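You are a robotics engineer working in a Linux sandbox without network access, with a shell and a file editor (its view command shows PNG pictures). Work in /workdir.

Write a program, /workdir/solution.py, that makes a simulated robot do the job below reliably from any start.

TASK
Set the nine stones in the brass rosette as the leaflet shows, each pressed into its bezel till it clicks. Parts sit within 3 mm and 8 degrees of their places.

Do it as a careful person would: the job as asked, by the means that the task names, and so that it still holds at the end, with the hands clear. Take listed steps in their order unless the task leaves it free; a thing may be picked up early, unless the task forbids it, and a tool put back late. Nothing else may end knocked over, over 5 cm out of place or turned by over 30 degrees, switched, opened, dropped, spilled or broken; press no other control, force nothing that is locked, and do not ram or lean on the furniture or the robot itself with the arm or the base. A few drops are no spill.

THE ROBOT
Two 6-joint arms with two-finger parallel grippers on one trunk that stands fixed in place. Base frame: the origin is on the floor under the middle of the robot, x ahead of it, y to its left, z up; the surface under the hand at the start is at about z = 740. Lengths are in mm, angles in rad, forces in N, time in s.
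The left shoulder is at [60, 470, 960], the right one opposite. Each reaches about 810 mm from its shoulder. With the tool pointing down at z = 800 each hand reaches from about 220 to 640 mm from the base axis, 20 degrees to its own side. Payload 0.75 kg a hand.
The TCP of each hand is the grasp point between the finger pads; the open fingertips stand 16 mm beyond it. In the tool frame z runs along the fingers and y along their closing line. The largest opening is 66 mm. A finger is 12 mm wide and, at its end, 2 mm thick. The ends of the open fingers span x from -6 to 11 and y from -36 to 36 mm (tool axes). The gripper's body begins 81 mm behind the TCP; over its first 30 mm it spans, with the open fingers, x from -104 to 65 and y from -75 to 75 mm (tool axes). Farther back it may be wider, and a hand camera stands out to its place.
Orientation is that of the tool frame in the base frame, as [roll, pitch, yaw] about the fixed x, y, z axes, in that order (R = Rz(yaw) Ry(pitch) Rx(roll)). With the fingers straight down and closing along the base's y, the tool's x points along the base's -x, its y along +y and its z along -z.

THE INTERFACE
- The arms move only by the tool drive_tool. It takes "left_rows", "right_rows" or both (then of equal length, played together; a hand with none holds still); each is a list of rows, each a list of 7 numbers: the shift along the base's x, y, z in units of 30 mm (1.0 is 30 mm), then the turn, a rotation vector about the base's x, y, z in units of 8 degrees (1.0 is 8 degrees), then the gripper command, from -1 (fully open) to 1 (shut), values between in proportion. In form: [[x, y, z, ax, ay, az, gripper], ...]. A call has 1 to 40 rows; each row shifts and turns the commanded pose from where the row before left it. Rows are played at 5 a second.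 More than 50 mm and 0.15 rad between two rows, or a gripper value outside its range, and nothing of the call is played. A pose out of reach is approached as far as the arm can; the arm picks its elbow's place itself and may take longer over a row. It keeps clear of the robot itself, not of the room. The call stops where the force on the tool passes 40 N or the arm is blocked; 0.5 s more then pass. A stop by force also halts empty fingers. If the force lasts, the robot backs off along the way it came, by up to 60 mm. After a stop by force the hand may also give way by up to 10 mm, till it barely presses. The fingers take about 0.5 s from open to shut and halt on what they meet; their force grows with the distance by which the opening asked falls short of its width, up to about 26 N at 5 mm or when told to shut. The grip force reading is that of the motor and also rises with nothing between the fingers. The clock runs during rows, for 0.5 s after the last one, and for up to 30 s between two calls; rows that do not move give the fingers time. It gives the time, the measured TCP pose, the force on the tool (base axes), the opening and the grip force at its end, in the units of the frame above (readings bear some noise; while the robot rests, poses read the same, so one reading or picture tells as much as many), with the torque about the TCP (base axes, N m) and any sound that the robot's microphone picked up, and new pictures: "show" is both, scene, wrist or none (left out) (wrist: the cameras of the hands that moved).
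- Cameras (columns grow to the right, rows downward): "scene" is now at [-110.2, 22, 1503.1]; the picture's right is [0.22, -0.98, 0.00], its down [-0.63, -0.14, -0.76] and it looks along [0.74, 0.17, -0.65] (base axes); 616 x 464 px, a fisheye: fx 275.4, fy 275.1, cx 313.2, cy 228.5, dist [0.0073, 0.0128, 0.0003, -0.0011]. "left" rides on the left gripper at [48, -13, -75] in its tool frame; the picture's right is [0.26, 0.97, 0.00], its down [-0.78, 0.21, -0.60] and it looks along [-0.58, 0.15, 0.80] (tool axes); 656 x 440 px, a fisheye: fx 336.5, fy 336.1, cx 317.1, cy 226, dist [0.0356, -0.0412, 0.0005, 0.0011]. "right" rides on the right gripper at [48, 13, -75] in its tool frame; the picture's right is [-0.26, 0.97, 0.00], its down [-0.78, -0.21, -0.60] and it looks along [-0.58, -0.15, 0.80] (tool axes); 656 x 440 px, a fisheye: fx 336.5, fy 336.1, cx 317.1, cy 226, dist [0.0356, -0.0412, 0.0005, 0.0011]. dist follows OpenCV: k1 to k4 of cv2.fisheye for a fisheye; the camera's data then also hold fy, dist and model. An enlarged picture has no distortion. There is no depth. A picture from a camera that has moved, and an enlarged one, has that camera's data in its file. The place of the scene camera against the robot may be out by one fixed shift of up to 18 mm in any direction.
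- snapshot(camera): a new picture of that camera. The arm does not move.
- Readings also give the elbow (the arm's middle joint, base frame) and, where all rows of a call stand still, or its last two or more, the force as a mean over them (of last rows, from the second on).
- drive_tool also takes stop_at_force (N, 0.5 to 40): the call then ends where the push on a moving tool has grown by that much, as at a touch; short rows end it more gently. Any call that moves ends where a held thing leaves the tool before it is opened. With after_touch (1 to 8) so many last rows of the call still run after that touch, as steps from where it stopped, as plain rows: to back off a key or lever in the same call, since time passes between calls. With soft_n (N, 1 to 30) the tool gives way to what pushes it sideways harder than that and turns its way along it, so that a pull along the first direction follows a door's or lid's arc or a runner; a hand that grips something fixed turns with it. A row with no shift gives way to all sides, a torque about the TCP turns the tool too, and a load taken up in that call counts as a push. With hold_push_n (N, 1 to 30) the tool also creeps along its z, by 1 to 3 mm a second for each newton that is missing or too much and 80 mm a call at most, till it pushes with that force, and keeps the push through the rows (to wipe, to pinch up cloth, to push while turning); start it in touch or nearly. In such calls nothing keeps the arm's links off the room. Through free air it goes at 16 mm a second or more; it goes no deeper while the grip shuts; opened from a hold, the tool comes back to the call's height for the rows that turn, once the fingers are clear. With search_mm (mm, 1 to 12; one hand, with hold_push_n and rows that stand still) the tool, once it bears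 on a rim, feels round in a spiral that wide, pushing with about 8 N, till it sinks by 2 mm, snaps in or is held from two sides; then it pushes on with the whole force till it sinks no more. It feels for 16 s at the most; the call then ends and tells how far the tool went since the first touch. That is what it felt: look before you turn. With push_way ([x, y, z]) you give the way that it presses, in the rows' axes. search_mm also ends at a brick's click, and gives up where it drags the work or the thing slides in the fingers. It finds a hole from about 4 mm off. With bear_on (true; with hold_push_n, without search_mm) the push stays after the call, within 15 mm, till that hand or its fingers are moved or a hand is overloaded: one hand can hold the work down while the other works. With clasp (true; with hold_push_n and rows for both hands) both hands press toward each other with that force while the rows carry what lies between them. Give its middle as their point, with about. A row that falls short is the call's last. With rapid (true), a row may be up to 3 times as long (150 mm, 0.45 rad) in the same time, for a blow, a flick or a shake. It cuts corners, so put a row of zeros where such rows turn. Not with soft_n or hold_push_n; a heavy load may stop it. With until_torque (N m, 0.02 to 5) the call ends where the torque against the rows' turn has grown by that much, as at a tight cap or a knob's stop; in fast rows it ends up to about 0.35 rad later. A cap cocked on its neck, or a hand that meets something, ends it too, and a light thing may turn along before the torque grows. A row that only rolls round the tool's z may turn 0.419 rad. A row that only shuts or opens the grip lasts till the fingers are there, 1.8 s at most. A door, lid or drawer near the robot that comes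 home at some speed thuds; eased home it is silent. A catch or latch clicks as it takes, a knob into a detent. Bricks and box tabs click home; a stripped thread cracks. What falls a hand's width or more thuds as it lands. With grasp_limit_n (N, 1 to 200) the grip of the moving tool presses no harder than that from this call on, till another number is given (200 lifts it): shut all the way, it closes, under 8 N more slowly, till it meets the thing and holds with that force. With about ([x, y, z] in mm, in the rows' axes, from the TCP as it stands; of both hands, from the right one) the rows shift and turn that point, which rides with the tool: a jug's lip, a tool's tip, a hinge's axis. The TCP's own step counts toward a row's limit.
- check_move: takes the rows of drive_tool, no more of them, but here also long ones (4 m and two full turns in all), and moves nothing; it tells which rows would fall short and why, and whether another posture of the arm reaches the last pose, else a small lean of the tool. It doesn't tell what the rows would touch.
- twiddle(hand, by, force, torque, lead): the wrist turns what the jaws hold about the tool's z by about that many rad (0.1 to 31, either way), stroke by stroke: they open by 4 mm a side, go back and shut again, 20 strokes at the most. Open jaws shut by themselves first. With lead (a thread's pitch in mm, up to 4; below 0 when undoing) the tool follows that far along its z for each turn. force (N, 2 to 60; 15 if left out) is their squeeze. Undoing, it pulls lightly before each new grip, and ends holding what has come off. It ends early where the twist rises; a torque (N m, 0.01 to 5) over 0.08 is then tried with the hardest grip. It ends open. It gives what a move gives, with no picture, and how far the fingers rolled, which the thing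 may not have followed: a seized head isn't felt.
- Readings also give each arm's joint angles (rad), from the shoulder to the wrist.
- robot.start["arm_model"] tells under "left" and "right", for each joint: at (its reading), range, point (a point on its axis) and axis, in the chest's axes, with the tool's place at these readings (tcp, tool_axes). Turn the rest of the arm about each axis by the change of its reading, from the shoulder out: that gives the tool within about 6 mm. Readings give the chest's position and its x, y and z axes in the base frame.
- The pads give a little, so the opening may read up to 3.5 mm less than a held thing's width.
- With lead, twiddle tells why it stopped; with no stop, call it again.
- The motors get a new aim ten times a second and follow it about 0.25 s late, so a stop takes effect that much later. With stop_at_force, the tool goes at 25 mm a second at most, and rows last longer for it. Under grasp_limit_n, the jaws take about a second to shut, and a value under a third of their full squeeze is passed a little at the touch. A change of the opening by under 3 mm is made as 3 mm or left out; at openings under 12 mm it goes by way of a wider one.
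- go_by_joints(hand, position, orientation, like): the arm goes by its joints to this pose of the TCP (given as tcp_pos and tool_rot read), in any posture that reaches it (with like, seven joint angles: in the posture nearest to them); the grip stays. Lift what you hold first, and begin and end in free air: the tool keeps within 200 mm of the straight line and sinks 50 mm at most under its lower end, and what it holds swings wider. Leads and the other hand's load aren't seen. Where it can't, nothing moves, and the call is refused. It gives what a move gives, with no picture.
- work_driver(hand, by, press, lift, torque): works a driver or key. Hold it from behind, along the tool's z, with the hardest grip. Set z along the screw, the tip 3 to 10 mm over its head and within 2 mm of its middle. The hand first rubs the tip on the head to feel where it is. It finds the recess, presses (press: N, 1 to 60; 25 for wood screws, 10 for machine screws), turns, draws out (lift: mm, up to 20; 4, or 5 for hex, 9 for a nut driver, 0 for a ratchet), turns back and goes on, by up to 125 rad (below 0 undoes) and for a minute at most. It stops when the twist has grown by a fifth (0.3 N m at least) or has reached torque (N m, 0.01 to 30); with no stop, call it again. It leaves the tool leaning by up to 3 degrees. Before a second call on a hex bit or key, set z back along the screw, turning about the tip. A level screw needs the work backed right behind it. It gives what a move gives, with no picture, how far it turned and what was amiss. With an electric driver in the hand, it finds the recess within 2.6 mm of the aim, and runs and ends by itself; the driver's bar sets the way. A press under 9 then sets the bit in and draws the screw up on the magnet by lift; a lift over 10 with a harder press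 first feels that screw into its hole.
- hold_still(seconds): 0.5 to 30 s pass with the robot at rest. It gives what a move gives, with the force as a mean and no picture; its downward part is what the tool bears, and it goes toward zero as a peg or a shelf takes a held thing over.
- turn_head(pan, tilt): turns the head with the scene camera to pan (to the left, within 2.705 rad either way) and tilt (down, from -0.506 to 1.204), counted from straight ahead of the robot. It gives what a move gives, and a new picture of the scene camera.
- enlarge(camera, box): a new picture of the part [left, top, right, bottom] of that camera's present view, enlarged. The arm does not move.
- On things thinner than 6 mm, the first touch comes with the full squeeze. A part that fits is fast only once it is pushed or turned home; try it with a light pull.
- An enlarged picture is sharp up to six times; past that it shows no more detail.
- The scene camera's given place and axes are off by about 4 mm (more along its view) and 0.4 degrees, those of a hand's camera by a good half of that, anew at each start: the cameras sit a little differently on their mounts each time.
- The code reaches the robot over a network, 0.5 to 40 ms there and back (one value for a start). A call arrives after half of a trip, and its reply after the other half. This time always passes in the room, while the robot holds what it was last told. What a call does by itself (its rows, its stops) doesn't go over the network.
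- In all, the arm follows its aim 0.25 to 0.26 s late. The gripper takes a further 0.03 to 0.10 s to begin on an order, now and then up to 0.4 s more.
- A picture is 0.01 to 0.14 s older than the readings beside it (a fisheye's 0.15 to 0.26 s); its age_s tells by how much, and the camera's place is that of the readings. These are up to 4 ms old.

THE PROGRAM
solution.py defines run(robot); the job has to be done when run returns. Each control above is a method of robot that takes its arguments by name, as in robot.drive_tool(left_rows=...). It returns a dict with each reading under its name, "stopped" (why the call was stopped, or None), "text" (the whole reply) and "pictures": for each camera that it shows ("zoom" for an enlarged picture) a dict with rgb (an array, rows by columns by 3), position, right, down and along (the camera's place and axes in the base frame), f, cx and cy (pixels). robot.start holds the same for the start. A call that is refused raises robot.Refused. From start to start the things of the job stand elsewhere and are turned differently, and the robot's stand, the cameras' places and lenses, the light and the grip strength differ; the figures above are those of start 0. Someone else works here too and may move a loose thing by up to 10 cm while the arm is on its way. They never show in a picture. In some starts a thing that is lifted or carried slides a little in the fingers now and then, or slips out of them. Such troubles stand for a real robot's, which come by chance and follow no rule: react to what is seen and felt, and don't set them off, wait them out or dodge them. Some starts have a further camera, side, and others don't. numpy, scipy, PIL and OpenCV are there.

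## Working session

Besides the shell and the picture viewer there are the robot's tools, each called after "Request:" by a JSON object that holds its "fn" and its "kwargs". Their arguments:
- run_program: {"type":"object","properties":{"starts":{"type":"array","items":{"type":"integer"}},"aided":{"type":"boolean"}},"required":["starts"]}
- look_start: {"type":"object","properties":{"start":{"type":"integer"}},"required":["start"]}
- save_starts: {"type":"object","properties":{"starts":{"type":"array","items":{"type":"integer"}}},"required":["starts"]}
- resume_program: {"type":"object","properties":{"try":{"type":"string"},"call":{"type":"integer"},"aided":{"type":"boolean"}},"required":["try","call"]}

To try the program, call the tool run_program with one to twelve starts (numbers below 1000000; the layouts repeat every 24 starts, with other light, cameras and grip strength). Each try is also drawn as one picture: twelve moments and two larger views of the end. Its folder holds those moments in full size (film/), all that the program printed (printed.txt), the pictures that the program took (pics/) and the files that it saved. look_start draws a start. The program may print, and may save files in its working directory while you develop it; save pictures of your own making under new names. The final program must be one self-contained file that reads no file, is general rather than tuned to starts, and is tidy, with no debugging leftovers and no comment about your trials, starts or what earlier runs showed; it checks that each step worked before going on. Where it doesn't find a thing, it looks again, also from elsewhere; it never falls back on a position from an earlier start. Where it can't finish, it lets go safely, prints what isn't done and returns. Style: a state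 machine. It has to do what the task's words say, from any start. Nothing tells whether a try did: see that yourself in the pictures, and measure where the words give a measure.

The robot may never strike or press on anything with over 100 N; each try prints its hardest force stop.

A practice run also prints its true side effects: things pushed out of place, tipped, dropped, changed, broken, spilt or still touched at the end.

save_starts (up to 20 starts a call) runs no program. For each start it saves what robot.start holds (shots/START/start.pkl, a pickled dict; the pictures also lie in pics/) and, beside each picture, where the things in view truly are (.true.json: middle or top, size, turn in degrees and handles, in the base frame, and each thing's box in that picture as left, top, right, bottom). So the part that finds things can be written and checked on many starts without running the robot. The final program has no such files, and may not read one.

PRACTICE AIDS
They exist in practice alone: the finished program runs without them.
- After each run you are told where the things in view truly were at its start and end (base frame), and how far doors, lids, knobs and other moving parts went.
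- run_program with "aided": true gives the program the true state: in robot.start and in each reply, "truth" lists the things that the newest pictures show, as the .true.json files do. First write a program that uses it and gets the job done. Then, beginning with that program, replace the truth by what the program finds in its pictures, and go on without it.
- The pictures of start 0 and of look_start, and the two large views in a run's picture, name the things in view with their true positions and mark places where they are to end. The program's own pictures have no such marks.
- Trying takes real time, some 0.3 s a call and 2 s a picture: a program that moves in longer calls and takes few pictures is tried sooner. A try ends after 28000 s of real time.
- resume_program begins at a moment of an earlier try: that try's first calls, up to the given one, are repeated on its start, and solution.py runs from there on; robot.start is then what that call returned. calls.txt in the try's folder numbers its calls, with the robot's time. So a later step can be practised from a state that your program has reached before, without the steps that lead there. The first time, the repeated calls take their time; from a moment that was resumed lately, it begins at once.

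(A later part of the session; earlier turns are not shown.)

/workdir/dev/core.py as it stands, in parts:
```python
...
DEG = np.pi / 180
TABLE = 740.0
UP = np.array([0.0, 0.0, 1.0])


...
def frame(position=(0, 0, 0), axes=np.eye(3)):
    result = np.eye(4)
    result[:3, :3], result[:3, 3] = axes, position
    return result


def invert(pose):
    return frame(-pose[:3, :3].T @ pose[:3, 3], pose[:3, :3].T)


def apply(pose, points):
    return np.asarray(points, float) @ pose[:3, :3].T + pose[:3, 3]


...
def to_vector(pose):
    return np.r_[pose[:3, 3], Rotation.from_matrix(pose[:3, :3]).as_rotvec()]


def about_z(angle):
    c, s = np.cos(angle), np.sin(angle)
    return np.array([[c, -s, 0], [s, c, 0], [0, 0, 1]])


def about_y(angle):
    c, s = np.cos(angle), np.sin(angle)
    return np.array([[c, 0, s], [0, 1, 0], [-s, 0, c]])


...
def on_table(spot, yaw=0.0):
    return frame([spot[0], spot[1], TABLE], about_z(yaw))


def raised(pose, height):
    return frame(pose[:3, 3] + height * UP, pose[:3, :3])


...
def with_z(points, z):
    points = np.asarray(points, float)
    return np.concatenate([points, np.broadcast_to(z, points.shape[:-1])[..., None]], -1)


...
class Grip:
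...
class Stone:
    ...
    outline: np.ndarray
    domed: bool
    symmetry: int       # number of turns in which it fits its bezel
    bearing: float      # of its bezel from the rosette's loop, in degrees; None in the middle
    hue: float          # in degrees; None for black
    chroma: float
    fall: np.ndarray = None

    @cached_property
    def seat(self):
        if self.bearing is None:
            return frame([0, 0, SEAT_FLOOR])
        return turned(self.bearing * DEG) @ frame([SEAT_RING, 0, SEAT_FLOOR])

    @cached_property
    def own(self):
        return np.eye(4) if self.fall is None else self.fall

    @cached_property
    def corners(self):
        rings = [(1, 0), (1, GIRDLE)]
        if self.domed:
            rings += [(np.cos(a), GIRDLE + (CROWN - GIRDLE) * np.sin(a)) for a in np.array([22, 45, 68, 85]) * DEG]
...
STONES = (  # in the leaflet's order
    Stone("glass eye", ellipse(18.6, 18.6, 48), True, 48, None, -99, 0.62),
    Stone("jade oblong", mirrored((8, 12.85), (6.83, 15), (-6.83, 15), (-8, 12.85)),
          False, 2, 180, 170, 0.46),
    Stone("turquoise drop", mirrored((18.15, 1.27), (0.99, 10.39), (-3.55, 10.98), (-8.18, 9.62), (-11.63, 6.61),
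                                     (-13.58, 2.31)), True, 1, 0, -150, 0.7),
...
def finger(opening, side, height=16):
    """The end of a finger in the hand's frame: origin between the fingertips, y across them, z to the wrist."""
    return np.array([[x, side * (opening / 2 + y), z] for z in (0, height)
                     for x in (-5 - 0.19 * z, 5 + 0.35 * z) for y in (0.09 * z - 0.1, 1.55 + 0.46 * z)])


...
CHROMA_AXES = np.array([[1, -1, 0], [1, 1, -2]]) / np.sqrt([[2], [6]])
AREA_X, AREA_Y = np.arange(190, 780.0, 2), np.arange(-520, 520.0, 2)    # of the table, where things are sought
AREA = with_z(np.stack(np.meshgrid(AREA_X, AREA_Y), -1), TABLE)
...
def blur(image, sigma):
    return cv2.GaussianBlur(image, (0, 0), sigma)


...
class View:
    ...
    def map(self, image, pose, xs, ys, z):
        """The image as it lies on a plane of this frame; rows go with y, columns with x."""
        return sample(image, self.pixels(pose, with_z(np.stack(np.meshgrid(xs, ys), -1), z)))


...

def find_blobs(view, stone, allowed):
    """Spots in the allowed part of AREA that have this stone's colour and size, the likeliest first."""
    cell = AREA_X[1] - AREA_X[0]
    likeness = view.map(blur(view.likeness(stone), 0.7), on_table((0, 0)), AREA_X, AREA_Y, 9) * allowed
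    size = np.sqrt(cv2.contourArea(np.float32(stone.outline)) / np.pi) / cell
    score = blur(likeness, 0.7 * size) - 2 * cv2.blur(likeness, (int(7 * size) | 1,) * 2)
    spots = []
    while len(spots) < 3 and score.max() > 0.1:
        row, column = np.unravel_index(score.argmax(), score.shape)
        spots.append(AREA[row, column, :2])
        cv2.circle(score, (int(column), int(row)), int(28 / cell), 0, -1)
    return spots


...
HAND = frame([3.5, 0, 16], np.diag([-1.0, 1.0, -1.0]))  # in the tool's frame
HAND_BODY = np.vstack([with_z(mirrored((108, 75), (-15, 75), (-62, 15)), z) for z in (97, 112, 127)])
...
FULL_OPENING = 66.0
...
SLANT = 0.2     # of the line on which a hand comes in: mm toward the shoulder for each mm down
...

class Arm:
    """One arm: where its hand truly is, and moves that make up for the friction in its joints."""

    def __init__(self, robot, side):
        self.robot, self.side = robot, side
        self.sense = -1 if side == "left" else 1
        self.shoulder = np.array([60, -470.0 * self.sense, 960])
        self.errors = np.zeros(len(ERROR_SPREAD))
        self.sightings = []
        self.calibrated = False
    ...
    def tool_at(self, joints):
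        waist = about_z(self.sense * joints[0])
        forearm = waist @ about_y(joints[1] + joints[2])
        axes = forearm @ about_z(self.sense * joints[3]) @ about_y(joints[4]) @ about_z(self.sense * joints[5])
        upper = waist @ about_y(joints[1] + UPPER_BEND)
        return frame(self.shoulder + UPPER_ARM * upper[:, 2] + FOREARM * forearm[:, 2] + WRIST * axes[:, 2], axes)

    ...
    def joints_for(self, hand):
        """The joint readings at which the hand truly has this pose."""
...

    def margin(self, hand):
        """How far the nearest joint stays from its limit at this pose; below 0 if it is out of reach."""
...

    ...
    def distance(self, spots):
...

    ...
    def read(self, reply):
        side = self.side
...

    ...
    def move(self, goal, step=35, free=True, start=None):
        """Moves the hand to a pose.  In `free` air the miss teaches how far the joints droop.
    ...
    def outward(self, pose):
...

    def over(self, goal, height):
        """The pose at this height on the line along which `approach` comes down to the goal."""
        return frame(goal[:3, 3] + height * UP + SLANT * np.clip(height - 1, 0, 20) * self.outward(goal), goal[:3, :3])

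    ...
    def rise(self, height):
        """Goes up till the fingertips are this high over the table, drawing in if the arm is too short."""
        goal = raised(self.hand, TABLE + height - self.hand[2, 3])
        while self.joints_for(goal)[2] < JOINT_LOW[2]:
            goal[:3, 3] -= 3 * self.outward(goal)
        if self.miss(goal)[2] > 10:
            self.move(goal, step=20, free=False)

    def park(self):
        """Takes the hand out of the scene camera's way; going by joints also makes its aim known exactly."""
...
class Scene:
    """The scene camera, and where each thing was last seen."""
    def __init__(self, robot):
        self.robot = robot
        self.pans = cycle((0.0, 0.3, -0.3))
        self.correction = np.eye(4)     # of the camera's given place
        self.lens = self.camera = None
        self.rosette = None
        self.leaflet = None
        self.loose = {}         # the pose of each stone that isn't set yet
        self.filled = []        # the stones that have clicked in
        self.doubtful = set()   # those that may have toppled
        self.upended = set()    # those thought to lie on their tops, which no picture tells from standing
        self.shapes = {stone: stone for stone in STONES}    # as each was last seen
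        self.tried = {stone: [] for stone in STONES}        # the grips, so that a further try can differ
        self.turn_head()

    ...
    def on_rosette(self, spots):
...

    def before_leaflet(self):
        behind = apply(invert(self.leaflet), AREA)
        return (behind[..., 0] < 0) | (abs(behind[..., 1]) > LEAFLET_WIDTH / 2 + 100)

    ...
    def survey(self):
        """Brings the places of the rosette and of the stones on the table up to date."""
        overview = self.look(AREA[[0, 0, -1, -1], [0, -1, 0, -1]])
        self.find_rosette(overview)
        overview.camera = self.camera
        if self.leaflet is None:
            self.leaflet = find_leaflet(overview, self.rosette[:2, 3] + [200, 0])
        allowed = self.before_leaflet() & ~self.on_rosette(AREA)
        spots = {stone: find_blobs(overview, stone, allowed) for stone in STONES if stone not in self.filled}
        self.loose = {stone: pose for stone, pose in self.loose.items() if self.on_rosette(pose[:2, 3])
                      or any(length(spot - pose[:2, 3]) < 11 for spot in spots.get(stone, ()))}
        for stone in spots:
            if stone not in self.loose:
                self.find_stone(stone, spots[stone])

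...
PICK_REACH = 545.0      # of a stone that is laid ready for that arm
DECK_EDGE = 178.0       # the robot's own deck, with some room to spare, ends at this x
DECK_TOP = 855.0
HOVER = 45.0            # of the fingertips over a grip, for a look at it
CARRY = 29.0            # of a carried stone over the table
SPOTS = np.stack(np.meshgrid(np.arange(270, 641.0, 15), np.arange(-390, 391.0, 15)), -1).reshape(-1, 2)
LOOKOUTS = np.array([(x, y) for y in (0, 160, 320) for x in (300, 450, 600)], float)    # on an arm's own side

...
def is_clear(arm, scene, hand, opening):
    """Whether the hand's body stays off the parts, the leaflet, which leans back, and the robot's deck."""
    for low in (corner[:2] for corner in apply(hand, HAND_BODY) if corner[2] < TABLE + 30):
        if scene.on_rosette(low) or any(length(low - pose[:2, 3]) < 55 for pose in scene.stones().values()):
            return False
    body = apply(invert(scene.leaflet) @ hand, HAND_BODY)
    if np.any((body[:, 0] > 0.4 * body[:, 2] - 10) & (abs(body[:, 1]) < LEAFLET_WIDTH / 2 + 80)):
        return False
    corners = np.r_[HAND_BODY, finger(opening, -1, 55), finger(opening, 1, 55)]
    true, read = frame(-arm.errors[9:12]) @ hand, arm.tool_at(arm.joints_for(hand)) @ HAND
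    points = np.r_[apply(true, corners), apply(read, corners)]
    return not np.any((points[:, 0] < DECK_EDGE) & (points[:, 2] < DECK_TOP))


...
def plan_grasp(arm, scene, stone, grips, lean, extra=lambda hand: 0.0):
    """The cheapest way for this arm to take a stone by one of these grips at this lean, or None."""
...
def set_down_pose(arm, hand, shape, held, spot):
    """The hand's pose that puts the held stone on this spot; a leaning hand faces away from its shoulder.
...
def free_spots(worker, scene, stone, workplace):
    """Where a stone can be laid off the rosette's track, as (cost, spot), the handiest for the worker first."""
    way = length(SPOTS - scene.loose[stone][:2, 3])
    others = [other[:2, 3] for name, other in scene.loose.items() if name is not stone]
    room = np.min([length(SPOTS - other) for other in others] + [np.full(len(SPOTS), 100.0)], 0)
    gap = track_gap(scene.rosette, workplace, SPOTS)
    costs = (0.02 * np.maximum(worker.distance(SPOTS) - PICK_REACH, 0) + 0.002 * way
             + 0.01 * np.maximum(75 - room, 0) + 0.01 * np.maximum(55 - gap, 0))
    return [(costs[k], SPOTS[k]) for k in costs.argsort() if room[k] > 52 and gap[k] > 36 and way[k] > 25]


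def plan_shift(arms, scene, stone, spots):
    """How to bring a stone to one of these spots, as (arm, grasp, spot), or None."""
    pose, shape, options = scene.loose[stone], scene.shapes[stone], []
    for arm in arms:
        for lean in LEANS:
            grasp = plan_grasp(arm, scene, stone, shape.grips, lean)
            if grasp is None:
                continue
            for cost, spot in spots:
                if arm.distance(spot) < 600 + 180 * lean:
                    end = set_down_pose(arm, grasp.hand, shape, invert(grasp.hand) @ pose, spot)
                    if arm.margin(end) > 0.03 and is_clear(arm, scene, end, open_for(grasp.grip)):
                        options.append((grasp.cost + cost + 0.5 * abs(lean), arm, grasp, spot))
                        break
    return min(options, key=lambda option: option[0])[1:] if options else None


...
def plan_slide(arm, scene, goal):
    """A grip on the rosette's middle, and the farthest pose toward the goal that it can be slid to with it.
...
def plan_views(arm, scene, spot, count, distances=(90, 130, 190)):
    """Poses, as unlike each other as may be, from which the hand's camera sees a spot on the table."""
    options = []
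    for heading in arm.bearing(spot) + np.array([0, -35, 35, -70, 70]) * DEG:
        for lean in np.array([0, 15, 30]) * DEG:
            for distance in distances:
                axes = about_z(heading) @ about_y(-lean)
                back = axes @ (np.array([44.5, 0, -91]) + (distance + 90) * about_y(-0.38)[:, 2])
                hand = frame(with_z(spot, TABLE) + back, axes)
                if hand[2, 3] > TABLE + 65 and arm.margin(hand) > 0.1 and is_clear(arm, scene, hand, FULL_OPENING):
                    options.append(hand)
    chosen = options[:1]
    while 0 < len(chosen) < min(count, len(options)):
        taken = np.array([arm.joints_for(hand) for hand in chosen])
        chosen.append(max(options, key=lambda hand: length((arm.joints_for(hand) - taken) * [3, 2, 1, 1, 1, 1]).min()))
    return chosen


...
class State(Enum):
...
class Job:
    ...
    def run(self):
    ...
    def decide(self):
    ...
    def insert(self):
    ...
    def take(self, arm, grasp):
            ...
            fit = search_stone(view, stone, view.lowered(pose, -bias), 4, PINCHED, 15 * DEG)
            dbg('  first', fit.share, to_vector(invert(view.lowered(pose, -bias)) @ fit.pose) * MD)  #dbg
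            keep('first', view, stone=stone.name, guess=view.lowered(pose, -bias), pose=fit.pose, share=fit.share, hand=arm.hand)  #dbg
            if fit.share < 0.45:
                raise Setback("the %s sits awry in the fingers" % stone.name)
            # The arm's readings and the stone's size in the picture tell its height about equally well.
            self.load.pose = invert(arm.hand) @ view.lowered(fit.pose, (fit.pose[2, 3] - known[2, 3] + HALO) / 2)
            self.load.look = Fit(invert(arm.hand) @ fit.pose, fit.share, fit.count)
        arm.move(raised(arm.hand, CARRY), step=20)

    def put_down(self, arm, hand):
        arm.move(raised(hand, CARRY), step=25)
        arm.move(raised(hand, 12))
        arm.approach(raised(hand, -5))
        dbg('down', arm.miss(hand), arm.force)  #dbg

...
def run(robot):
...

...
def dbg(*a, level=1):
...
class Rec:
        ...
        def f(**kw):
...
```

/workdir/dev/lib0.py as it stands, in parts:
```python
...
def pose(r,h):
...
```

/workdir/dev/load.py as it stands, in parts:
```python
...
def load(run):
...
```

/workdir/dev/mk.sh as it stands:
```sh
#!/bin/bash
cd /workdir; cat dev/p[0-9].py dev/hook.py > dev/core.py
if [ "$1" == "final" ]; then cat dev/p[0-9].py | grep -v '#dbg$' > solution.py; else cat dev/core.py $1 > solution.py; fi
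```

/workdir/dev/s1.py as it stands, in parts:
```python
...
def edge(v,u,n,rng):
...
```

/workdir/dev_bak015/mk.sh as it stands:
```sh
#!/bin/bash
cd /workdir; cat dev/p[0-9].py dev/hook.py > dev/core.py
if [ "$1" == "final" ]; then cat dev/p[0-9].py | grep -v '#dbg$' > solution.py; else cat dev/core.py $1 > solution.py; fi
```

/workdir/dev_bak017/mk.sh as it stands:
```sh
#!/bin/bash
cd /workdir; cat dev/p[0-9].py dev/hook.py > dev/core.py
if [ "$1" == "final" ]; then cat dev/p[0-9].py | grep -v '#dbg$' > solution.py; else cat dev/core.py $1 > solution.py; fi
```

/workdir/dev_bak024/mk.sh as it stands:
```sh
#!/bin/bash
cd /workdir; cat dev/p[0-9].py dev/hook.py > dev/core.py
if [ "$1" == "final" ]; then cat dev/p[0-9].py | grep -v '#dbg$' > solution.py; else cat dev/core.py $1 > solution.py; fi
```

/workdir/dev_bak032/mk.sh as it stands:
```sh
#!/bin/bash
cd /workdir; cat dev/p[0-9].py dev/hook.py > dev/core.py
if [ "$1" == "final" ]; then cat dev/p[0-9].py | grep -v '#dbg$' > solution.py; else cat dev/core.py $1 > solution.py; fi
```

View /workdir/pics/b.png

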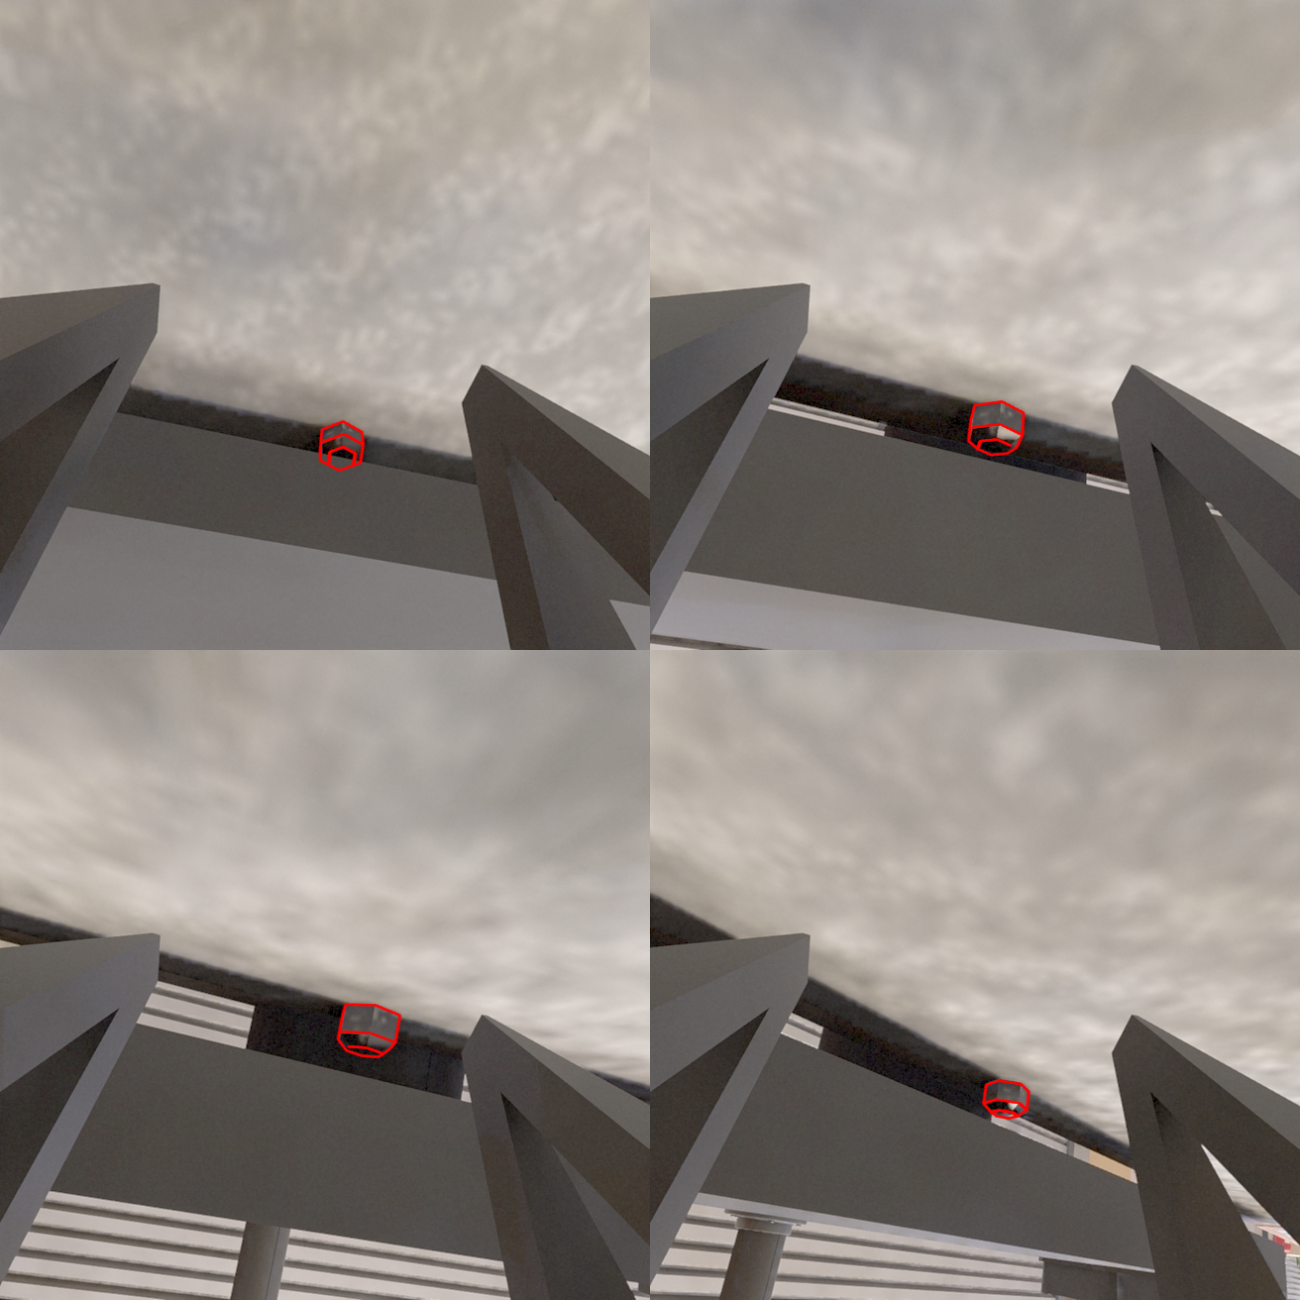

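```bash
cd /workdir && cat > dev/risk.py <<'EOF'
import glob,re,numpy as np,pickle
num=lambda l:[float(x) for x in re.findall(r'-?\d+\.?\d*',l)]
lay={}; laid=[]
for d in sorted(glob.glob('runs/0[123]*')):
    if d[5:8] not in ('016','019','021','023','032','035'): continue
    n=int(d.split('start')[1])%24; L=open(d+'/dbg.txt').read().split('\n'); f={}; ros=None; leaf=None
    for l in L:
        m=re.match(r"\d+ scene ([a-z ]+) \d",l)
        if m and m[1]!='rosette' and m[1] not in f and num(l)[1]>.65: f[m[1]]=num(l)[2:4]+num(l)[7:8]
        if m and m[1]=='rosette' and ros is None: ros=num(l)[2:4]
        if ' worker ' in l: leaf=num(l)[3:5]
        if re.match(r'\d+ shift ',l): laid.append(num(l)[2:4])
    lay[n]=(f,ros,leaf)
pickle.dump(lay,open('dev/layouts.pkl','wb'))
print(sorted(lay)); P=np.array([p[:2] for f,_,_ in lay.values() for p in f.values()]); print(np.sort(P[:,0])[:20].round(), np.sort(P[:,0])[-12:].round())
rng=np.random.default_rng(0); a=rng.uniform(0,6.283,4000); r=rng.uniform(50,100,4000); D=np.c_[r*np.cos(a),r*np.sin(a)]
Q=P[:,None]+D
for x in (215,200,190,175,160): print('orig: P(x<%d)=%.4f'%(x,(Q[...,0]<x).mean()))
dist=np.minimum(np.hypot(Q[...,0]-60,Q[...,1]-470),np.hypot(Q[...,0]-60,Q[...,1]+470))
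for x in (735,750,770): print('orig: P(dist>%d)=%.4f'%(x,((dist>x)&((Q[...,0]<715)|(abs(Q[...,1])>230))).mean()))
laid=np.array(laid); print(len(laid),np.unique(laid[:,0],return_counts=True))
EOF
python3 dev/risk.py; cat dev/pl3.py
cat > dev/e7.py <<'EOF'

def experiment(robot):
    arm = Arm(robot, 'left'); arm.park()
    for lean in (20, 40, 52):
        axes = about_z(np.pi) @ about_y(-lean * DEG)
        arm.move(frame((280, 100, 800), axes))
        for z in (746, 760, 800):
            here = arm.tool_at(arm.aim)
            first = frame((230, 100, z), axes) @ invert(HAND)
            rows = [[*map(float, (first[:3, 3] - here[:3, 3]) / 30), *map(float, to_vector(first @ invert(here))[3:] / 8 / DEG), -1.0]] + [[-3 / 30, 0, 0, 0, 0, 0, -1.0]] * 28
            r = robot.check_move(left_rows=rows)
            print(lean, z, r['text'][:260].replace('\n', ' | '))
EOF
dev/mk.sh dev/e7.py
```

```text
import sys; sys.path.insert(0,'/workdir/dev')
from pl import *
def measures(stone,v,ros,solids):
    seat=raised(ros@stone.seat,1.0)
    hid=v.cover(solids,0.5)
    def measure(pose,reach):
        p,n=stone_edges(v,stone,pose); px=v.pixels(pose,p)
        return (p,n,*colour_steps(v,pose,p,n,reach),(p[:,2]>GIRDLE-3)&(sample(hid,px[None],1)[0]==0))
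    b=fit_edges(v,seat,measure,[max(3*v.scale(seat)*0.7**k,2.5) for k in range(6)],seat,(2,2,1.5,0.2,0.2,0.1))
    out=[tilt_of(b.pose)/DEG]
    like=v.likeness(stone)
    for g in (1.4,1.9):
        line=grown(stone.outline,g); pts=with_z(between(line,*divide(line,0.5)),RIM_TOP-SEAT_FLOOR)
        px=v.pixels(ros@stone.seat,pts)[None]
        vis=sample(v.cover([*solids,(seat,stone.corners)],0.6),px,1)[0]==0
        out+= [0.5*(sample(like,px)[0]*vis).sum()]
    return out+[0.5*vis.sum()]
if __name__=='__main__':
    items=[raw('023_start12',606,'lapis oval',(389,-113),0,STONES[:4])]+list(looks(sys.argv[1:]))
    R={}
    for tag,stone,v,ros,solids,note in items[1:]: R.setdefault(stone.name,[]).append(measures(stone,v,ros,solids))
    tag,stone,v,ros,solids,note=items[0]; print('bad',np.array(measures(stone,v,ros,solids)))
    for k,a in R.items():
        a=np.array(a); print('%-22s'%k,len(a),'median',np.median(a,0),'max',a.max(0),'min vis',a[:,-1].min())Traceback (most recent call last):
  File "/workdir/dev/risk.py", line 6, in <module>
    n=int(d.split('start')[1])%24; L=open(d+'/dbg.txt').read().split('\n'); f={}; ros=None; leaf=None
                                     ~~~~^^^^^^^^^^^^^^
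FileNotFoundError: [Errno 2] No such file or directory: 'runs/023_start12/dbg.txt'
```

Request:
{"fn": "resume_program", "kwargs": {"try": "035_start41", "call": 372, "aided": true}}

```text
start 41: the program ran to its end; ended at 422 s after 13 calls; force stops 0; side effects: none; picture: runs/037_start41/film.png
truly, at the start (base frame, mm): turquoise drop stone middle [439.0, 233.0, 748.0], turned -154.0 degrees; carnelian square stone middle [576.0, -234.0, 749.0], turned 141.0 degrees; lapis oval stone middle [643.0, -219.0, 749.0], turned -128.0 degrees; citrine triangle stone middle [411.0, 167.0, 749.0], turned 89.0 degrees; jade oblong stone middle [529.0, 247.0, 749.0], turned -34.0 degrees; rose quartz marquise stone middle [587.0, 147.0, 749.0], turned 80.0 degrees; onyx hexagon stone middle [357.0, 295.0, 749.0], turned 8.0 degrees; amethyst trapeze stone middle [522.0, -177.0, 748.0], turned 72.0 degrees; glass eye cabochon middle [332.0, 24.0, 749.0], turned -120.0 degrees; brass rosette middle [520.0, -10.0, 745.0], turned -90.0 degrees
truly, at the end (base frame, mm): turquoise drop stone middle [465.0, -126.0, 754.0], turned -89.0 degrees; carnelian square stone middle [576.0, -234.0, 749.0], turned 141.0 degrees; lapis oval stone middle [643.0, -219.0, 749.0], turned -128.0 degrees; citrine triangle stone middle [411.0, 167.0, 749.0], turned 89.0 degrees; jade oblong stone middle [330.0, -126.0, 754.0], turned -90.0 degrees; rose quartz marquise stone middle [587.0, 147.0, 749.0], turned 80.0 degrees; amethyst trapeze stone middle [522.0, -177.0, 748.0], turned 72.0 degrees; glass eye cabochon middle [396.0, -126.0, 754.0], turned -138.0 degrees; brass rosette middle [406.0, -126.0, 745.0], turned -90.0 degrees
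20 746 left hand would fall short: row 18, 19, 20, 21, 22, 23, 24, 25, 26, 27, 28, 29 (row 18: the arm would meet the robot's body; short by 5.0 mm and 0.0 rad; no clear posture reaches the last pose from here)
20 760 left hand would fall short: row 18, 19, 20, 21, 22, 23, 24, 25, 26, 27, 28, 29 (row 18: the arm would meet the robot's body; short by 5.0 mm and 0.0 rad; no clear posture reaches the last pose from here)
20 800 left hand would fall short: row 18, 19, 20, 21, 22, 23, 24, 25, 26, 27, 28, 29 (row 18: the arm would meet the robot's body; short by 5.0 mm and 0.0 rad; no clear posture reaches the last pose from here)
40 746 left hand would fall short: row 21, 22, 23, 24, 25, 26, 27, 28, 29 (row 21: the arm would meet the robot's body; short by 4.0 mm and 0.0 rad; no clear posture reaches the last pose from here)
40 760 left hand would fall short: row 19, 20, 21, 22, 23, 24, 25, 26, 27, 28, 29 (row 19: the arm would meet the robot's body; short by 4.0 mm and 0.0 rad; no clear posture reaches the last pose from here)
40 800 left hand would fall short: row 18, 19, 20, 21, 22, 23, 24, 25, 26, 27, 28, 29 (row 18: the arm would meet the robot's body; short by 4.0 mm and 0.0 rad; no clear posture reaches the last pose from here)
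52 746 left hand would fall short: row 23, 24, 25, 26, 27, 28, 29 (row 23: the arm would meet the robot's body; short by 4.0 mm and 0.0 rad; no clear posture reaches the last pose from here)
52 760 left hand would fall short: row 20, 21, 22, 23, 24, 25, 26, 27, 28, 29 (row 20: the arm would meet the robot's body; short by 4.0 mm and 0.0 rad; no clear posture reaches the last pose from here)
52 800 left hand would fall short: row 18, 19, 20, 21, 22, 23, 24, 25, 26, 27, 28, 29 (row 18: the arm would meet the robot's body; short by 3.0 mm and 0.0 rad; no clear posture reaches the last pose from here)
```

```bash
cd /workdir && ls runs/023_start12 runs/023_start13; sed -i "s/('016','019','021','023','032','035')/('013','014','015','016','019','021','024','032','035')/" dev/risk.py && python3 dev/risk.py; cat dev/sim2.py | head -60
```

```text
runs/023_start12:
calls.txt
film.png
printed.txt
solution.py

runs/023_start13:
calls.txt
film.png
printed.txt
solution.py
[0, 1, 2, 3, 4, 5, 6, 7, 8, 9, 10, 11, 12, 13, 14, 15, 16, 17]
[211. 258. 282. 286. 286. 300. 301. 321. 322. 326. 330. 331. 331. 334.
 334. 334. 338. 338. 341. 341.] [638. 640. 640. 649. 652. 657. 658. 658. 676. 678. 679. 683.]
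orig: P(x<215)=0.0074
orig: P(x<200)=0.0046
orig: P(x<190)=0.0034
orig: P(x<175)=0.0023
orig: P(x<160)=0.0015
orig: P(dist>735)=0.0071
orig: P(dist>750)=0.0033
orig: P(dist>770)=0.0011
222 (array([270., 285., 300., 315., 330., 345., 360., 375., 390., 420., 510.,
       540., 555., 570., 585., 600., 615.]), array([45, 20, 41,  6, 35,  2, 33,  4,  3,  6,  2,  6, 10,  4,  1,  3,  1]))
import sys; sys.path.insert(0,'dev')
from core import *
class R: start={h+k:v for h in('left','right') for k,v in {'_tool_rot':[3.14,0,3.14],'_tcp_pos':[300,-100,1000],'_width':66,'_contact_force':[0,0,0]}.items()}|{'text':''}
a=Arm(R,'left'); rs=np.random.RandomState(0)
def jac(r,z=755):
    H=frame([60+r,470,z]); q=a.joints_for(H); return np.array([to_vector(invert(H)@a.hand_at(q+1e-5*e,a.errors))/1e-5 for e in np.eye(6)]).T
F0=np.array([1.8,13,6,2,3.5,2])/1e3
class Plant:
    def __init__(s,r):
        s.J=jac(r); s.Ji=np.linalg.inv(s.J); s.F=F0*rs.uniform(.7,1.4,6); s.c=rs.randn(6)*np.array([0,3,3,0,1,0])/1e3
        s.q=s.Ji[:,:3]@np.r_[rs.randn(2)*1.2,14]; s.aim=s.q+s.c+s.F*np.where([0,1,0,0,1,0],-np.sign(s.Ji[:,2]),rs.uniform(-1,1,6))
        s.path=[s.pos()]
    def pos(s): return (s.J@s.q)[:3]
    def step(s,d):
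        s.aim=s.aim+s.Ji[:,:3]@d; u=s.aim-s.c+s.Ji[:,:3]@rs.randn(3)*.45; s.q=np.clip(s.q,u-s.F,u+s.F); s.path.append(s.pos()); return s.pos()
    def cross(s):
        P=np.array(s.path); k=np.argmax(P[:,2]<0); t=P[k-1,2]/(P[k-1,2]-P[k,2]); return P[k-1]+(P[k]-P[k-1])*t
def C1(p,g=.7,dz=1.0):
    x=p.pos()
    while x[2]>0: x=p.step(np.r_[-g*x[:2],-dz if x[2]>2 else -dz])
NS=rs.randn(32,3)*.45; NS=np.r_[NS,-NS]
def C2(p,dz=1.0,last=1.0,al=.4):
    c=np.zeros(6); x=p.pos(); T=p.Ji[:,:3]
    G=np.stack(np.meshgrid(np.arange(-4,4.1,.25),np.arange(-3,3.1,.25),np.arange(-4,.1,.5)),-1).reshape(-1,3)
    G=G[G[:,1]==0]
    while x[2]>0:
        want=np.array([0,0,x[2]-(dz if x[2]>2 else last)])
        def cost(G):
            u=(p.aim-c)+(G[:,None]+NS)@T.T; q=np.clip(p.q,u-F0,u+F0); e=q@p.J[:3].T-want
            return (e**2*[1,1,.3]).sum(2).mean(1)
        d=G[cost(G).argmin()]; G2=d+np.outer(np.arange(-3,3.1,.1),[0,1,0]); d=G2[cost(G2).argmin()]
        q0=p.q.copy(); x=p.step(d); dq=p.q-q0; lead=p.aim-p.q
        c=np.where(abs(dq)>2e-4,c+al*(lead-np.sign(dq)*F0-c),c+al*(np.clip(c,lead-F0,lead+F0)-c))
def ev(name,f,n=150,**k):
    E=[];N=[]
    for i in range(n):
        p=Plant(rs.uniform(430,560)); f(p,**k); E.append(p.cross()[:2]); N.append(len(p.path))
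    E=np.array(E); L=length(E); print(name,k,'mean',E.mean(0),'sd',E.std(0),'>.7 %.2f >1 %.2f >1.3 %.2f'%((L>.7).mean(),(L>1).mean(),(L>1.3).mean()),'steps %.1f'%np.mean(N))
if __name__=='__main__':
    for g in(.3,.5,.7,1):
        for dz in(.5,1,2): ev('C1',C1,300,g=g,dz=dz)
    for dz,last in((.5,.5),(1,1),(2,1),(2,2),(3,1)): ev('C2',C2,dz=dz,last=last)
```

```bash
cd /workdir && for r in 024_start12 032_start36 035_start60; do echo $r; grep "scene \(citrine\|amethyst\|rosette\)" runs/$r/dbg.txt | head -4 | cut -c1-100; done; python3 - <<'EOF'
import pickle,numpy as np,cv2
lay=pickle.load(open('/workdir/dev/layouts.pkl','rb'))
im=np.full((700,1000,3),255,np.uint8)
P=lambda p:(int(500-p[1]),int(820-p[0]))
for n,(f,ros,leaf) in lay.items():
    for k,p in f.items(): cv2.circle(im,P(p),4,(200,0,0),-1); cv2.putText(im,str(n),P(p),0,.35,(0,0,0))
    cv2.circle(im,P(ros),6,(0,160,220),-1)
    if leaf: cv2.circle(im,P(leaf),5,(0,160,0),-1)
cv2.line(im,P((175,-500)),P((175,500)),(0,0,0),2)
for s in (-1,1): cv2.circle(im,P((60,470*s)),735,(0,0,255),1)
cv2.imwrite('/workdir/pics/a.png',im)
EOF
```

```text
024_start12
5 scene rosette 0.98 [510.9  -54.61 754.83  -0.03  -0.21   0.09]
13 scene amethyst trapeze 0.82 [ 541.04 -305.73  739.97    0.28   -0.06  168.12]
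14 scene citrine triangle 0.81 [534.74 105.02 740.02   0.09  -0.2   27.3 ]
27 scene rosette 0.98 [510.9  -54.72 740.    -0.    -0.     0.09]
032_start36
5 scene rosette 0.98 [505.59 -56.81 746.05   0.57  -0.     0.06]
13 scene amethyst trapeze 0.81 [ 535.2  -308.44  739.98    0.38    0.06  168.05]
14 scene citrine triangle 0.84 [529.45 102.88 740.03  -0.01  -0.3   27.27]
372 scene rosette 0.99 [ 387.47 -105.    739.99    0.      0.      0.5 ]
035_start60
5 scene rosette 0.98 [507.57 -69.56 747.38  -0.04   0.69  -0.48]
13 scene amethyst trapeze 0.83 [ 534.66 -321.63  739.98    0.22    0.11  167.52]
14 scene citrine triangle 0.85 [532.94  89.95 740.03   0.    -0.49  26.68]
799 scene citrine triangle 0.83 [299.54  16.25 740.07  -0.25  -0.52  28.25]
```

View /workdir/pics/a.png

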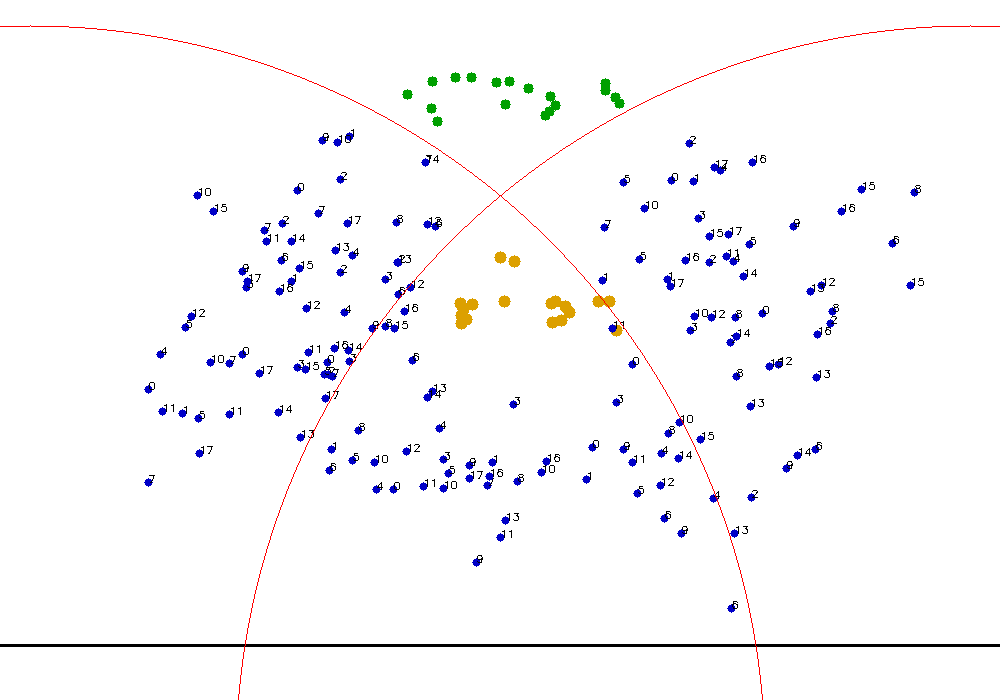

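```bash
cd /workdir && python3 - <<'EOF'
def sub(p, *pairs):
    s=open(p).read()
    for a,b in pairs:
        assert s.count(a)==1,(p,a,s.count(a))
        s=s.replace(a,b)
    open(p,'w').write(s)

sub('dev/p1.py',
("TABLE = 740.0\n", "TABLE = 740.0\nDECK_EDGE, DECK_BOTTOM, DECK_TOP = 175.0, 770.0, 835.0  # the slab that bears the arms juts over the table to this x\n"),
('''    @cached_property
    def flanks(self):''','''    @cached_property
    def short_grips(self):
        """A last resort for where the fingers can't get to the stone's middle."""
        return [Grip(grip.place @ frame([-7, 0, 0]), grip.width, grip.risk + 1) for grip in self.grips]

    @cached_property
    def flanks(self):'''))

sub('dev/p2.py',
("np.arange(190, 780.0, 2)","np.arange(150, 780.0, 2)"),
('''    score = blur(likeness, 0.7 * size)''','''    likeness = cv2.morphologyEx(likeness, cv2.MORPH_TOPHAT, np.ones((int(5 * size) | 1, 1)))   # drops the long deck
    score = blur(likeness, 0.7 * size)'''),
("while len(spots) < 3 and","while len(spots) < 4 and"),
('''def find_blobs(''','''def find_deck(view):
    """The x of the deck's front edge."""
    xs = DECK_EDGE + np.arange(-32, 33.0)
    light = view.map(view.light, np.eye(4), xs, np.arange(-250, 251.0, 5), DECK_TOP).mean(0)
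    return xs[2 + abs(light[4:] - light[:-4]).argmax()]


def find_blobs('''))

sub('dev/p3.py',
('''class Arm:
''','''def lifted(hand, height):
    """A hand's pose raised, on a slant where it has to come out from under the deck."""
    out = np.clip(DECK_EDGE + 35 - hand[0, 3], 0, 0.8 * max(height, 0))
    return frame(hand[:3, 3] + [out, 0, height], hand[:3, :3])


class Arm:
'''),
('''        return frame(goal[:3, 3] + height * UP + SLANT * np.clip(height - 1, 0, 20) * self.outward(goal), goal[:3, :3])''',
 '''        return frame(SLANT * np.clip(height - 1, 0, 20) * self.outward(goal)) @ lifted(goal, height)'''),
("goal = raised(self.hand, TABLE + height - self.hand[2, 3])","goal = lifted(self.hand, TABLE + height - self.hand[2, 3])"))

sub('dev/p4.py',
('''        self.leaflet = None
''','''        self.leaflet = None
        self.deck = None        # the x of its edge
'''),
('''    def before_leaflet(self):''','''    def is_hidden(self, spot):
        """Whether the scene camera may miss a stone there."""
        return self.on_rosette(spot) or spot[0] < self.deck + 50

    def before_leaflet(self):'''),
('''[200, 0])
        allowed = self.before_leaflet() & ~self.on_rosette(AREA)''','''[200, 0])
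            self.deck = find_deck(overview)
            dbg('deck', self.deck, self.rosette[0, 3] - 510)  #dbg
        allowed = self.before_leaflet() & ~self.on_rosette(AREA) & (AREA_X > self.deck + 20)'''),
("if self.on_rosette(pose[:2, 3])\n                      or any","if self.is_hidden(pose[:2, 3])\n                      or any"))

sub('dev/p5.py',
('''DECK_EDGE = 178.0       # the robot's own deck, with some room to spare, ends at this x
DECK_TOP = 855.0
''','''OPEN_TABLE = 320.0      # the x from which a stone lies well clear of the deck
'''),
("for y in (0, 160, 320) for x in (300, 450, 600)], float)    #","for x in (190, 320, 460, 600) for y in (0, 160, 320)], float)   #"),
('''    corners = np.r_[HAND_BODY, finger(opening, -1, 55), finger(opening, 1, 55)]
    true, read = frame(-arm.errors[9:12]) @ hand, arm.tool_at(arm.joints_for(hand)) @ HAND
    points = np.r_[apply(true, corners), apply(read, corners)]
    return not np.any((points[:, 0] < DECK_EDGE) & (points[:, 2] < DECK_TOP))
''','''    corners = np.vstack([HAND_BODY, *(finger(opening, side, height) for side in (-1, 1) for height in range(15, 56, 5))])
    true, read = frame([DECK_EDGE - scene.deck, 0, 0]) @ hand, arm.tool_at(arm.joints_for(hand)) @ HAND
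    x, _, z = np.r_[apply(true, corners), apply(read, corners)].T
    return not np.any((x < DECK_EDGE + 3) & (DECK_BOTTOM - 3 < z) & (z < DECK_TOP + 20))
'''),
('''    costs = (0.02 * np.maximum(worker.distance(SPOTS) - PICK_REACH, 0) + 0.002 * way
             + 0.01 * np.maximum(75 - room, 0) + 0.01 * np.maximum(55 - gap, 0))''',
'''    beyond = np.maximum(worker.distance(SPOTS) - PICK_REACH, 0)
    costs = (0.02 * beyond + 0.002 * way + 0.06 * np.maximum(OPEN_TABLE - SPOTS[:, 0], 0)
             + 0.01 * np.maximum(75 - room, 0) + 0.01 * np.maximum(55 - gap, 0))'''),
("plan_grasp(arm, scene, stone, shape.grips, lean)","plan_grasp(arm, scene, stone, shape.grips + shape.short_grips, lean)"),
('''                back = axes @ (np.array([44.5, 0, -91]) + (distance + 90) * about_y(-0.38)[:, 2])
                hand = frame(with_z(spot, TABLE) + back, axes)
                if hand[2, 3] > TABLE + 65 and arm.margin(hand) > 0.1 and is_clear(arm, scene, hand, FULL_OPENING):
''','''                eye = with_z(spot, TABLE) + (distance + 90) * axes @ about_y(-0.38)[:, 2]
                hand = frame(eye + axes @ [44.5, 0, -91], axes)
                if (hand[2, 3] > TABLE + 65 and eye[0] > DECK_EDGE + 60 and arm.margin(hand) > 0.1
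                        and is_clear(arm, scene, hand, FULL_OPENING)):
'''))

sub('dev/p6.py',
("arm.move(raised(arm.hand, CARRY), step=20)","arm.move(lifted(arm.hand, CARRY), step=20)"),
('''        arm.move(raised(hand, CARRY), step=25)
        arm.move(raised(hand, 12))''','''        arm.move(lifted(hand, CARRY), step=25)
        arm.move(lifted(hand, 12))'''))
EOF
dev/mk.sh; cat > dev/plansim.py <<'EOF'
"""Plays the planner through the known layouts without a robot."""
import sys,collections; sys.path.insert(0,'dev')
from core import *
BY={s.name:s for s in STONES}
class R: start={h+k:v for h in('left','right') for k,v in {'_tool_rot':[3.14,0,3.14],'_tcp_pos':[300,-100,1000],'_width':66,'_contact_force':[0,0,0]}.items()}|{'text':''}
Scene.turn_head=lambda s:None
def job(f,ros,leaf):
    j=Job(R); s=j.scene; s.rosette=on_table(ros); s.leaflet=on_table(leaf); s.deck=175.
    s.loose={BY[k]:on_table(p[:2],p[2]*DEG) for k,p in f.items()}
    for a in j.arms: a.calibrated=True
    return j
def play(j):
    s=j.scene; out=[]
    for _ in range(60):
        st=j.decide()
        if st is State.FINISH: return out
        if st is State.SLIDE: s.rosette=plan_slide(j.worker,s,j.goal)[1]
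        elif st is State.SHIFT:
            p=plan_shift(j.arms,s,j.stone,free_spots(j.worker,s,j.stone,j.workplace))
            if p is None: return out+['FAIL']
            a,g,spot=p; held=invert(g.hand)@s.loose[j.stone]
            s.loose[j.stone]=set_down_pose(a,g.hand,j.stone,held,spot)@held
            out.append('%d%s%d,%d%s'%(STONES.index(j.stone),'W' if a is j.worker else ':',*spot,'!' if g.grip.risk>1 else ''))
        elif st is State.PICK: s.loose.pop(j.stone); s.filled.append(j.stone)
        else: return out+[st.name]
    return out+['LOOP']
if __name__=='__main__':
    for n,l in sorted(pickle.load(open('dev/layouts.pkl','rb')).items()):
        j=job(*l); t=time.time(); o=play(j); print(n,j.worker.side[0],j.workplace,' '.join(o),'%.0fs'%(time.time()-t))
EOF
python3 dev/plansim.py
```

```text
0 l [420. 135.] 1W540,240 6W330,0 2W540,240 3W555,255 4:390,0 5:390,0 7:330,0 9s
1 l [420. 135.] 8W345,270 0W600,240 1:315,45 5:330,0 6:330,0 7:330,0 6s
2 r [ 420. -135.] 0:330,0 1:330,0 2:330,0 3:330,0 5W570,-285 8:330,0 6s
3 r [ 390. -105.] 4W420,-255 6W345,-255 0:330,15 1:330,15 2:330,15 3:330,15 5W555,-240 8:330,15 9s
4 r [ 420. -135.] 7W360,-285 0:330,0 1:330,0 2:330,0 3:330,0 6W555,-255 8:330,0 8s
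5 l [435. 150.] 3W555,255 8W330,270 4:360,15 5:330,0 6:360,15 7:360,15 7s
6 r [ 435. -150.] 0:330,0 1:360,-15 2:360,-15 3:360,-15 6W330,-255 8:360,-15 7s
7 l [405. 120.] 5W375,270 3W540,225 4:330,0 6:330,0 7W600,120 7W540,210 6s
8 r [ 405. -120.] 0W375,-270 1:330,45 3:330,45 8:330,0 5s
9 r [ 480. -210.] 0:420,-60 2:360,-15 3:360,-15 3s
10 l [435. 150.] 3W330,270 1W555,255 4:330,0 6:360,15 7:360,15 6s
11 l [435. 150.] 7W510,285 1:360,15 5:360,15 6:330,0 5s
12 r [ 405. -120.] 4W330,-255 0:330,0 1:330,0 2:330,0 3:330,0 8:330,0 7s
13 r [ 405. -120.] 0:360,15 2:330,0 3:330,0 8:330,0 4s
14 r [ 405. -120.] 4W435,-285 0:330,0 1:330,0 2:330,0 3:330,0 8:525,-60 8W540,-210 7s
15 r [ 435. -150.] 2W330,-270 0:360,-15 1:360,-15 3:360,-15 8:360,-15 6s
16 r [ 435. -150.] 0:405,0 1:405,0 5W555,-255 8:360,-15 4s
17 r [ 405. -120.] 1:330,0 2:330,0 3:330,0 4W570,-300 5:330,0 8:330,0 6s
```

```bash
cd /workdir && cat > dev/e8.py <<'EOF'

class Short(Job):
    def decide(self):
        return State.FINISH if len(self.scene.filled) > 3 or self.patience < 70 else super().decide()

def experiment(robot):
    job = Short(robot); job.scene.filled = list(STONES[:3]); job.run()
EOF
dev/mk.sh dev/e8.py
```

```text
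(no output)
```

Request:
{"fn": "resume_program", "kwargs": {"try": "035_start41", "call": 372, "aided": true}}

```text
start 41: the program ran to its end; ended at 885 s after 187 calls; force stops 0; side effects: none; picture: runs/038_start41/film.png
truly, at the start (base frame, mm): turquoise drop stone middle [439.0, 233.0, 748.0], turned -154.0 degrees; carnelian square stone middle [576.0, -234.0, 749.0], turned 141.0 degrees; lapis oval stone middle [643.0, -219.0, 749.0], turned -128.0 degrees; citrine triangle stone middle [411.0, 167.0, 749.0], turned 89.0 degrees; jade oblong stone middle [529.0, 247.0, 749.0], turned -34.0 degrees; rose quartz marquise stone middle [587.0, 147.0, 749.0], turned 80.0 degrees; onyx hexagon stone middle [357.0, 295.0, 749.0], turned 8.0 degrees; amethyst trapeze stone middle [522.0, -177.0, 748.0], turned 72.0 degrees; glass eye cabochon middle [332.0, 24.0, 749.0], turned -120.0 degrees; brass rosette middle [520.0, -10.0, 745.0], turned -90.0 degrees
truly, at the end (base frame, mm): turquoise drop stone middle [465.0, -126.0, 754.0], turned -89.0 degrees; carnelian square stone middle [576.0, -234.0, 749.0], turned 141.0 degrees; lapis oval stone middle [643.0, -219.0, 749.0], turned -128.0 degrees; citrine triangle stone middle [411.0, 167.0, 749.0], turned 89.0 degrees; jade oblong stone middle [330.0, -126.0, 754.0], turned -90.0 degrees; rose quartz marquise stone middle [587.0, 147.0, 749.0], turned 80.0 degrees; amethyst trapeze stone middle [522.0, -177.0, 748.0], turned 72.0 degrees; glass eye cabochon middle [396.0, -126.0, 754.0], turned -138.0 degrees; brass rosette middle [406.0, -126.0, 745.0], turned -90.0 degrees
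Setback: the onyx hexagon isn't where it was
Setback: the onyx hexagon isn't where it was
Setback: the onyx hexagon isn't where it was
Setback: the onyx hexagon isn't where it was
Not set: onyx hexagon, lapis oval, rose quartz marquise, carnelian square, amethyst trapeze, citrine triangle.
The rosette lies 0 mm from where it lay at first.
```

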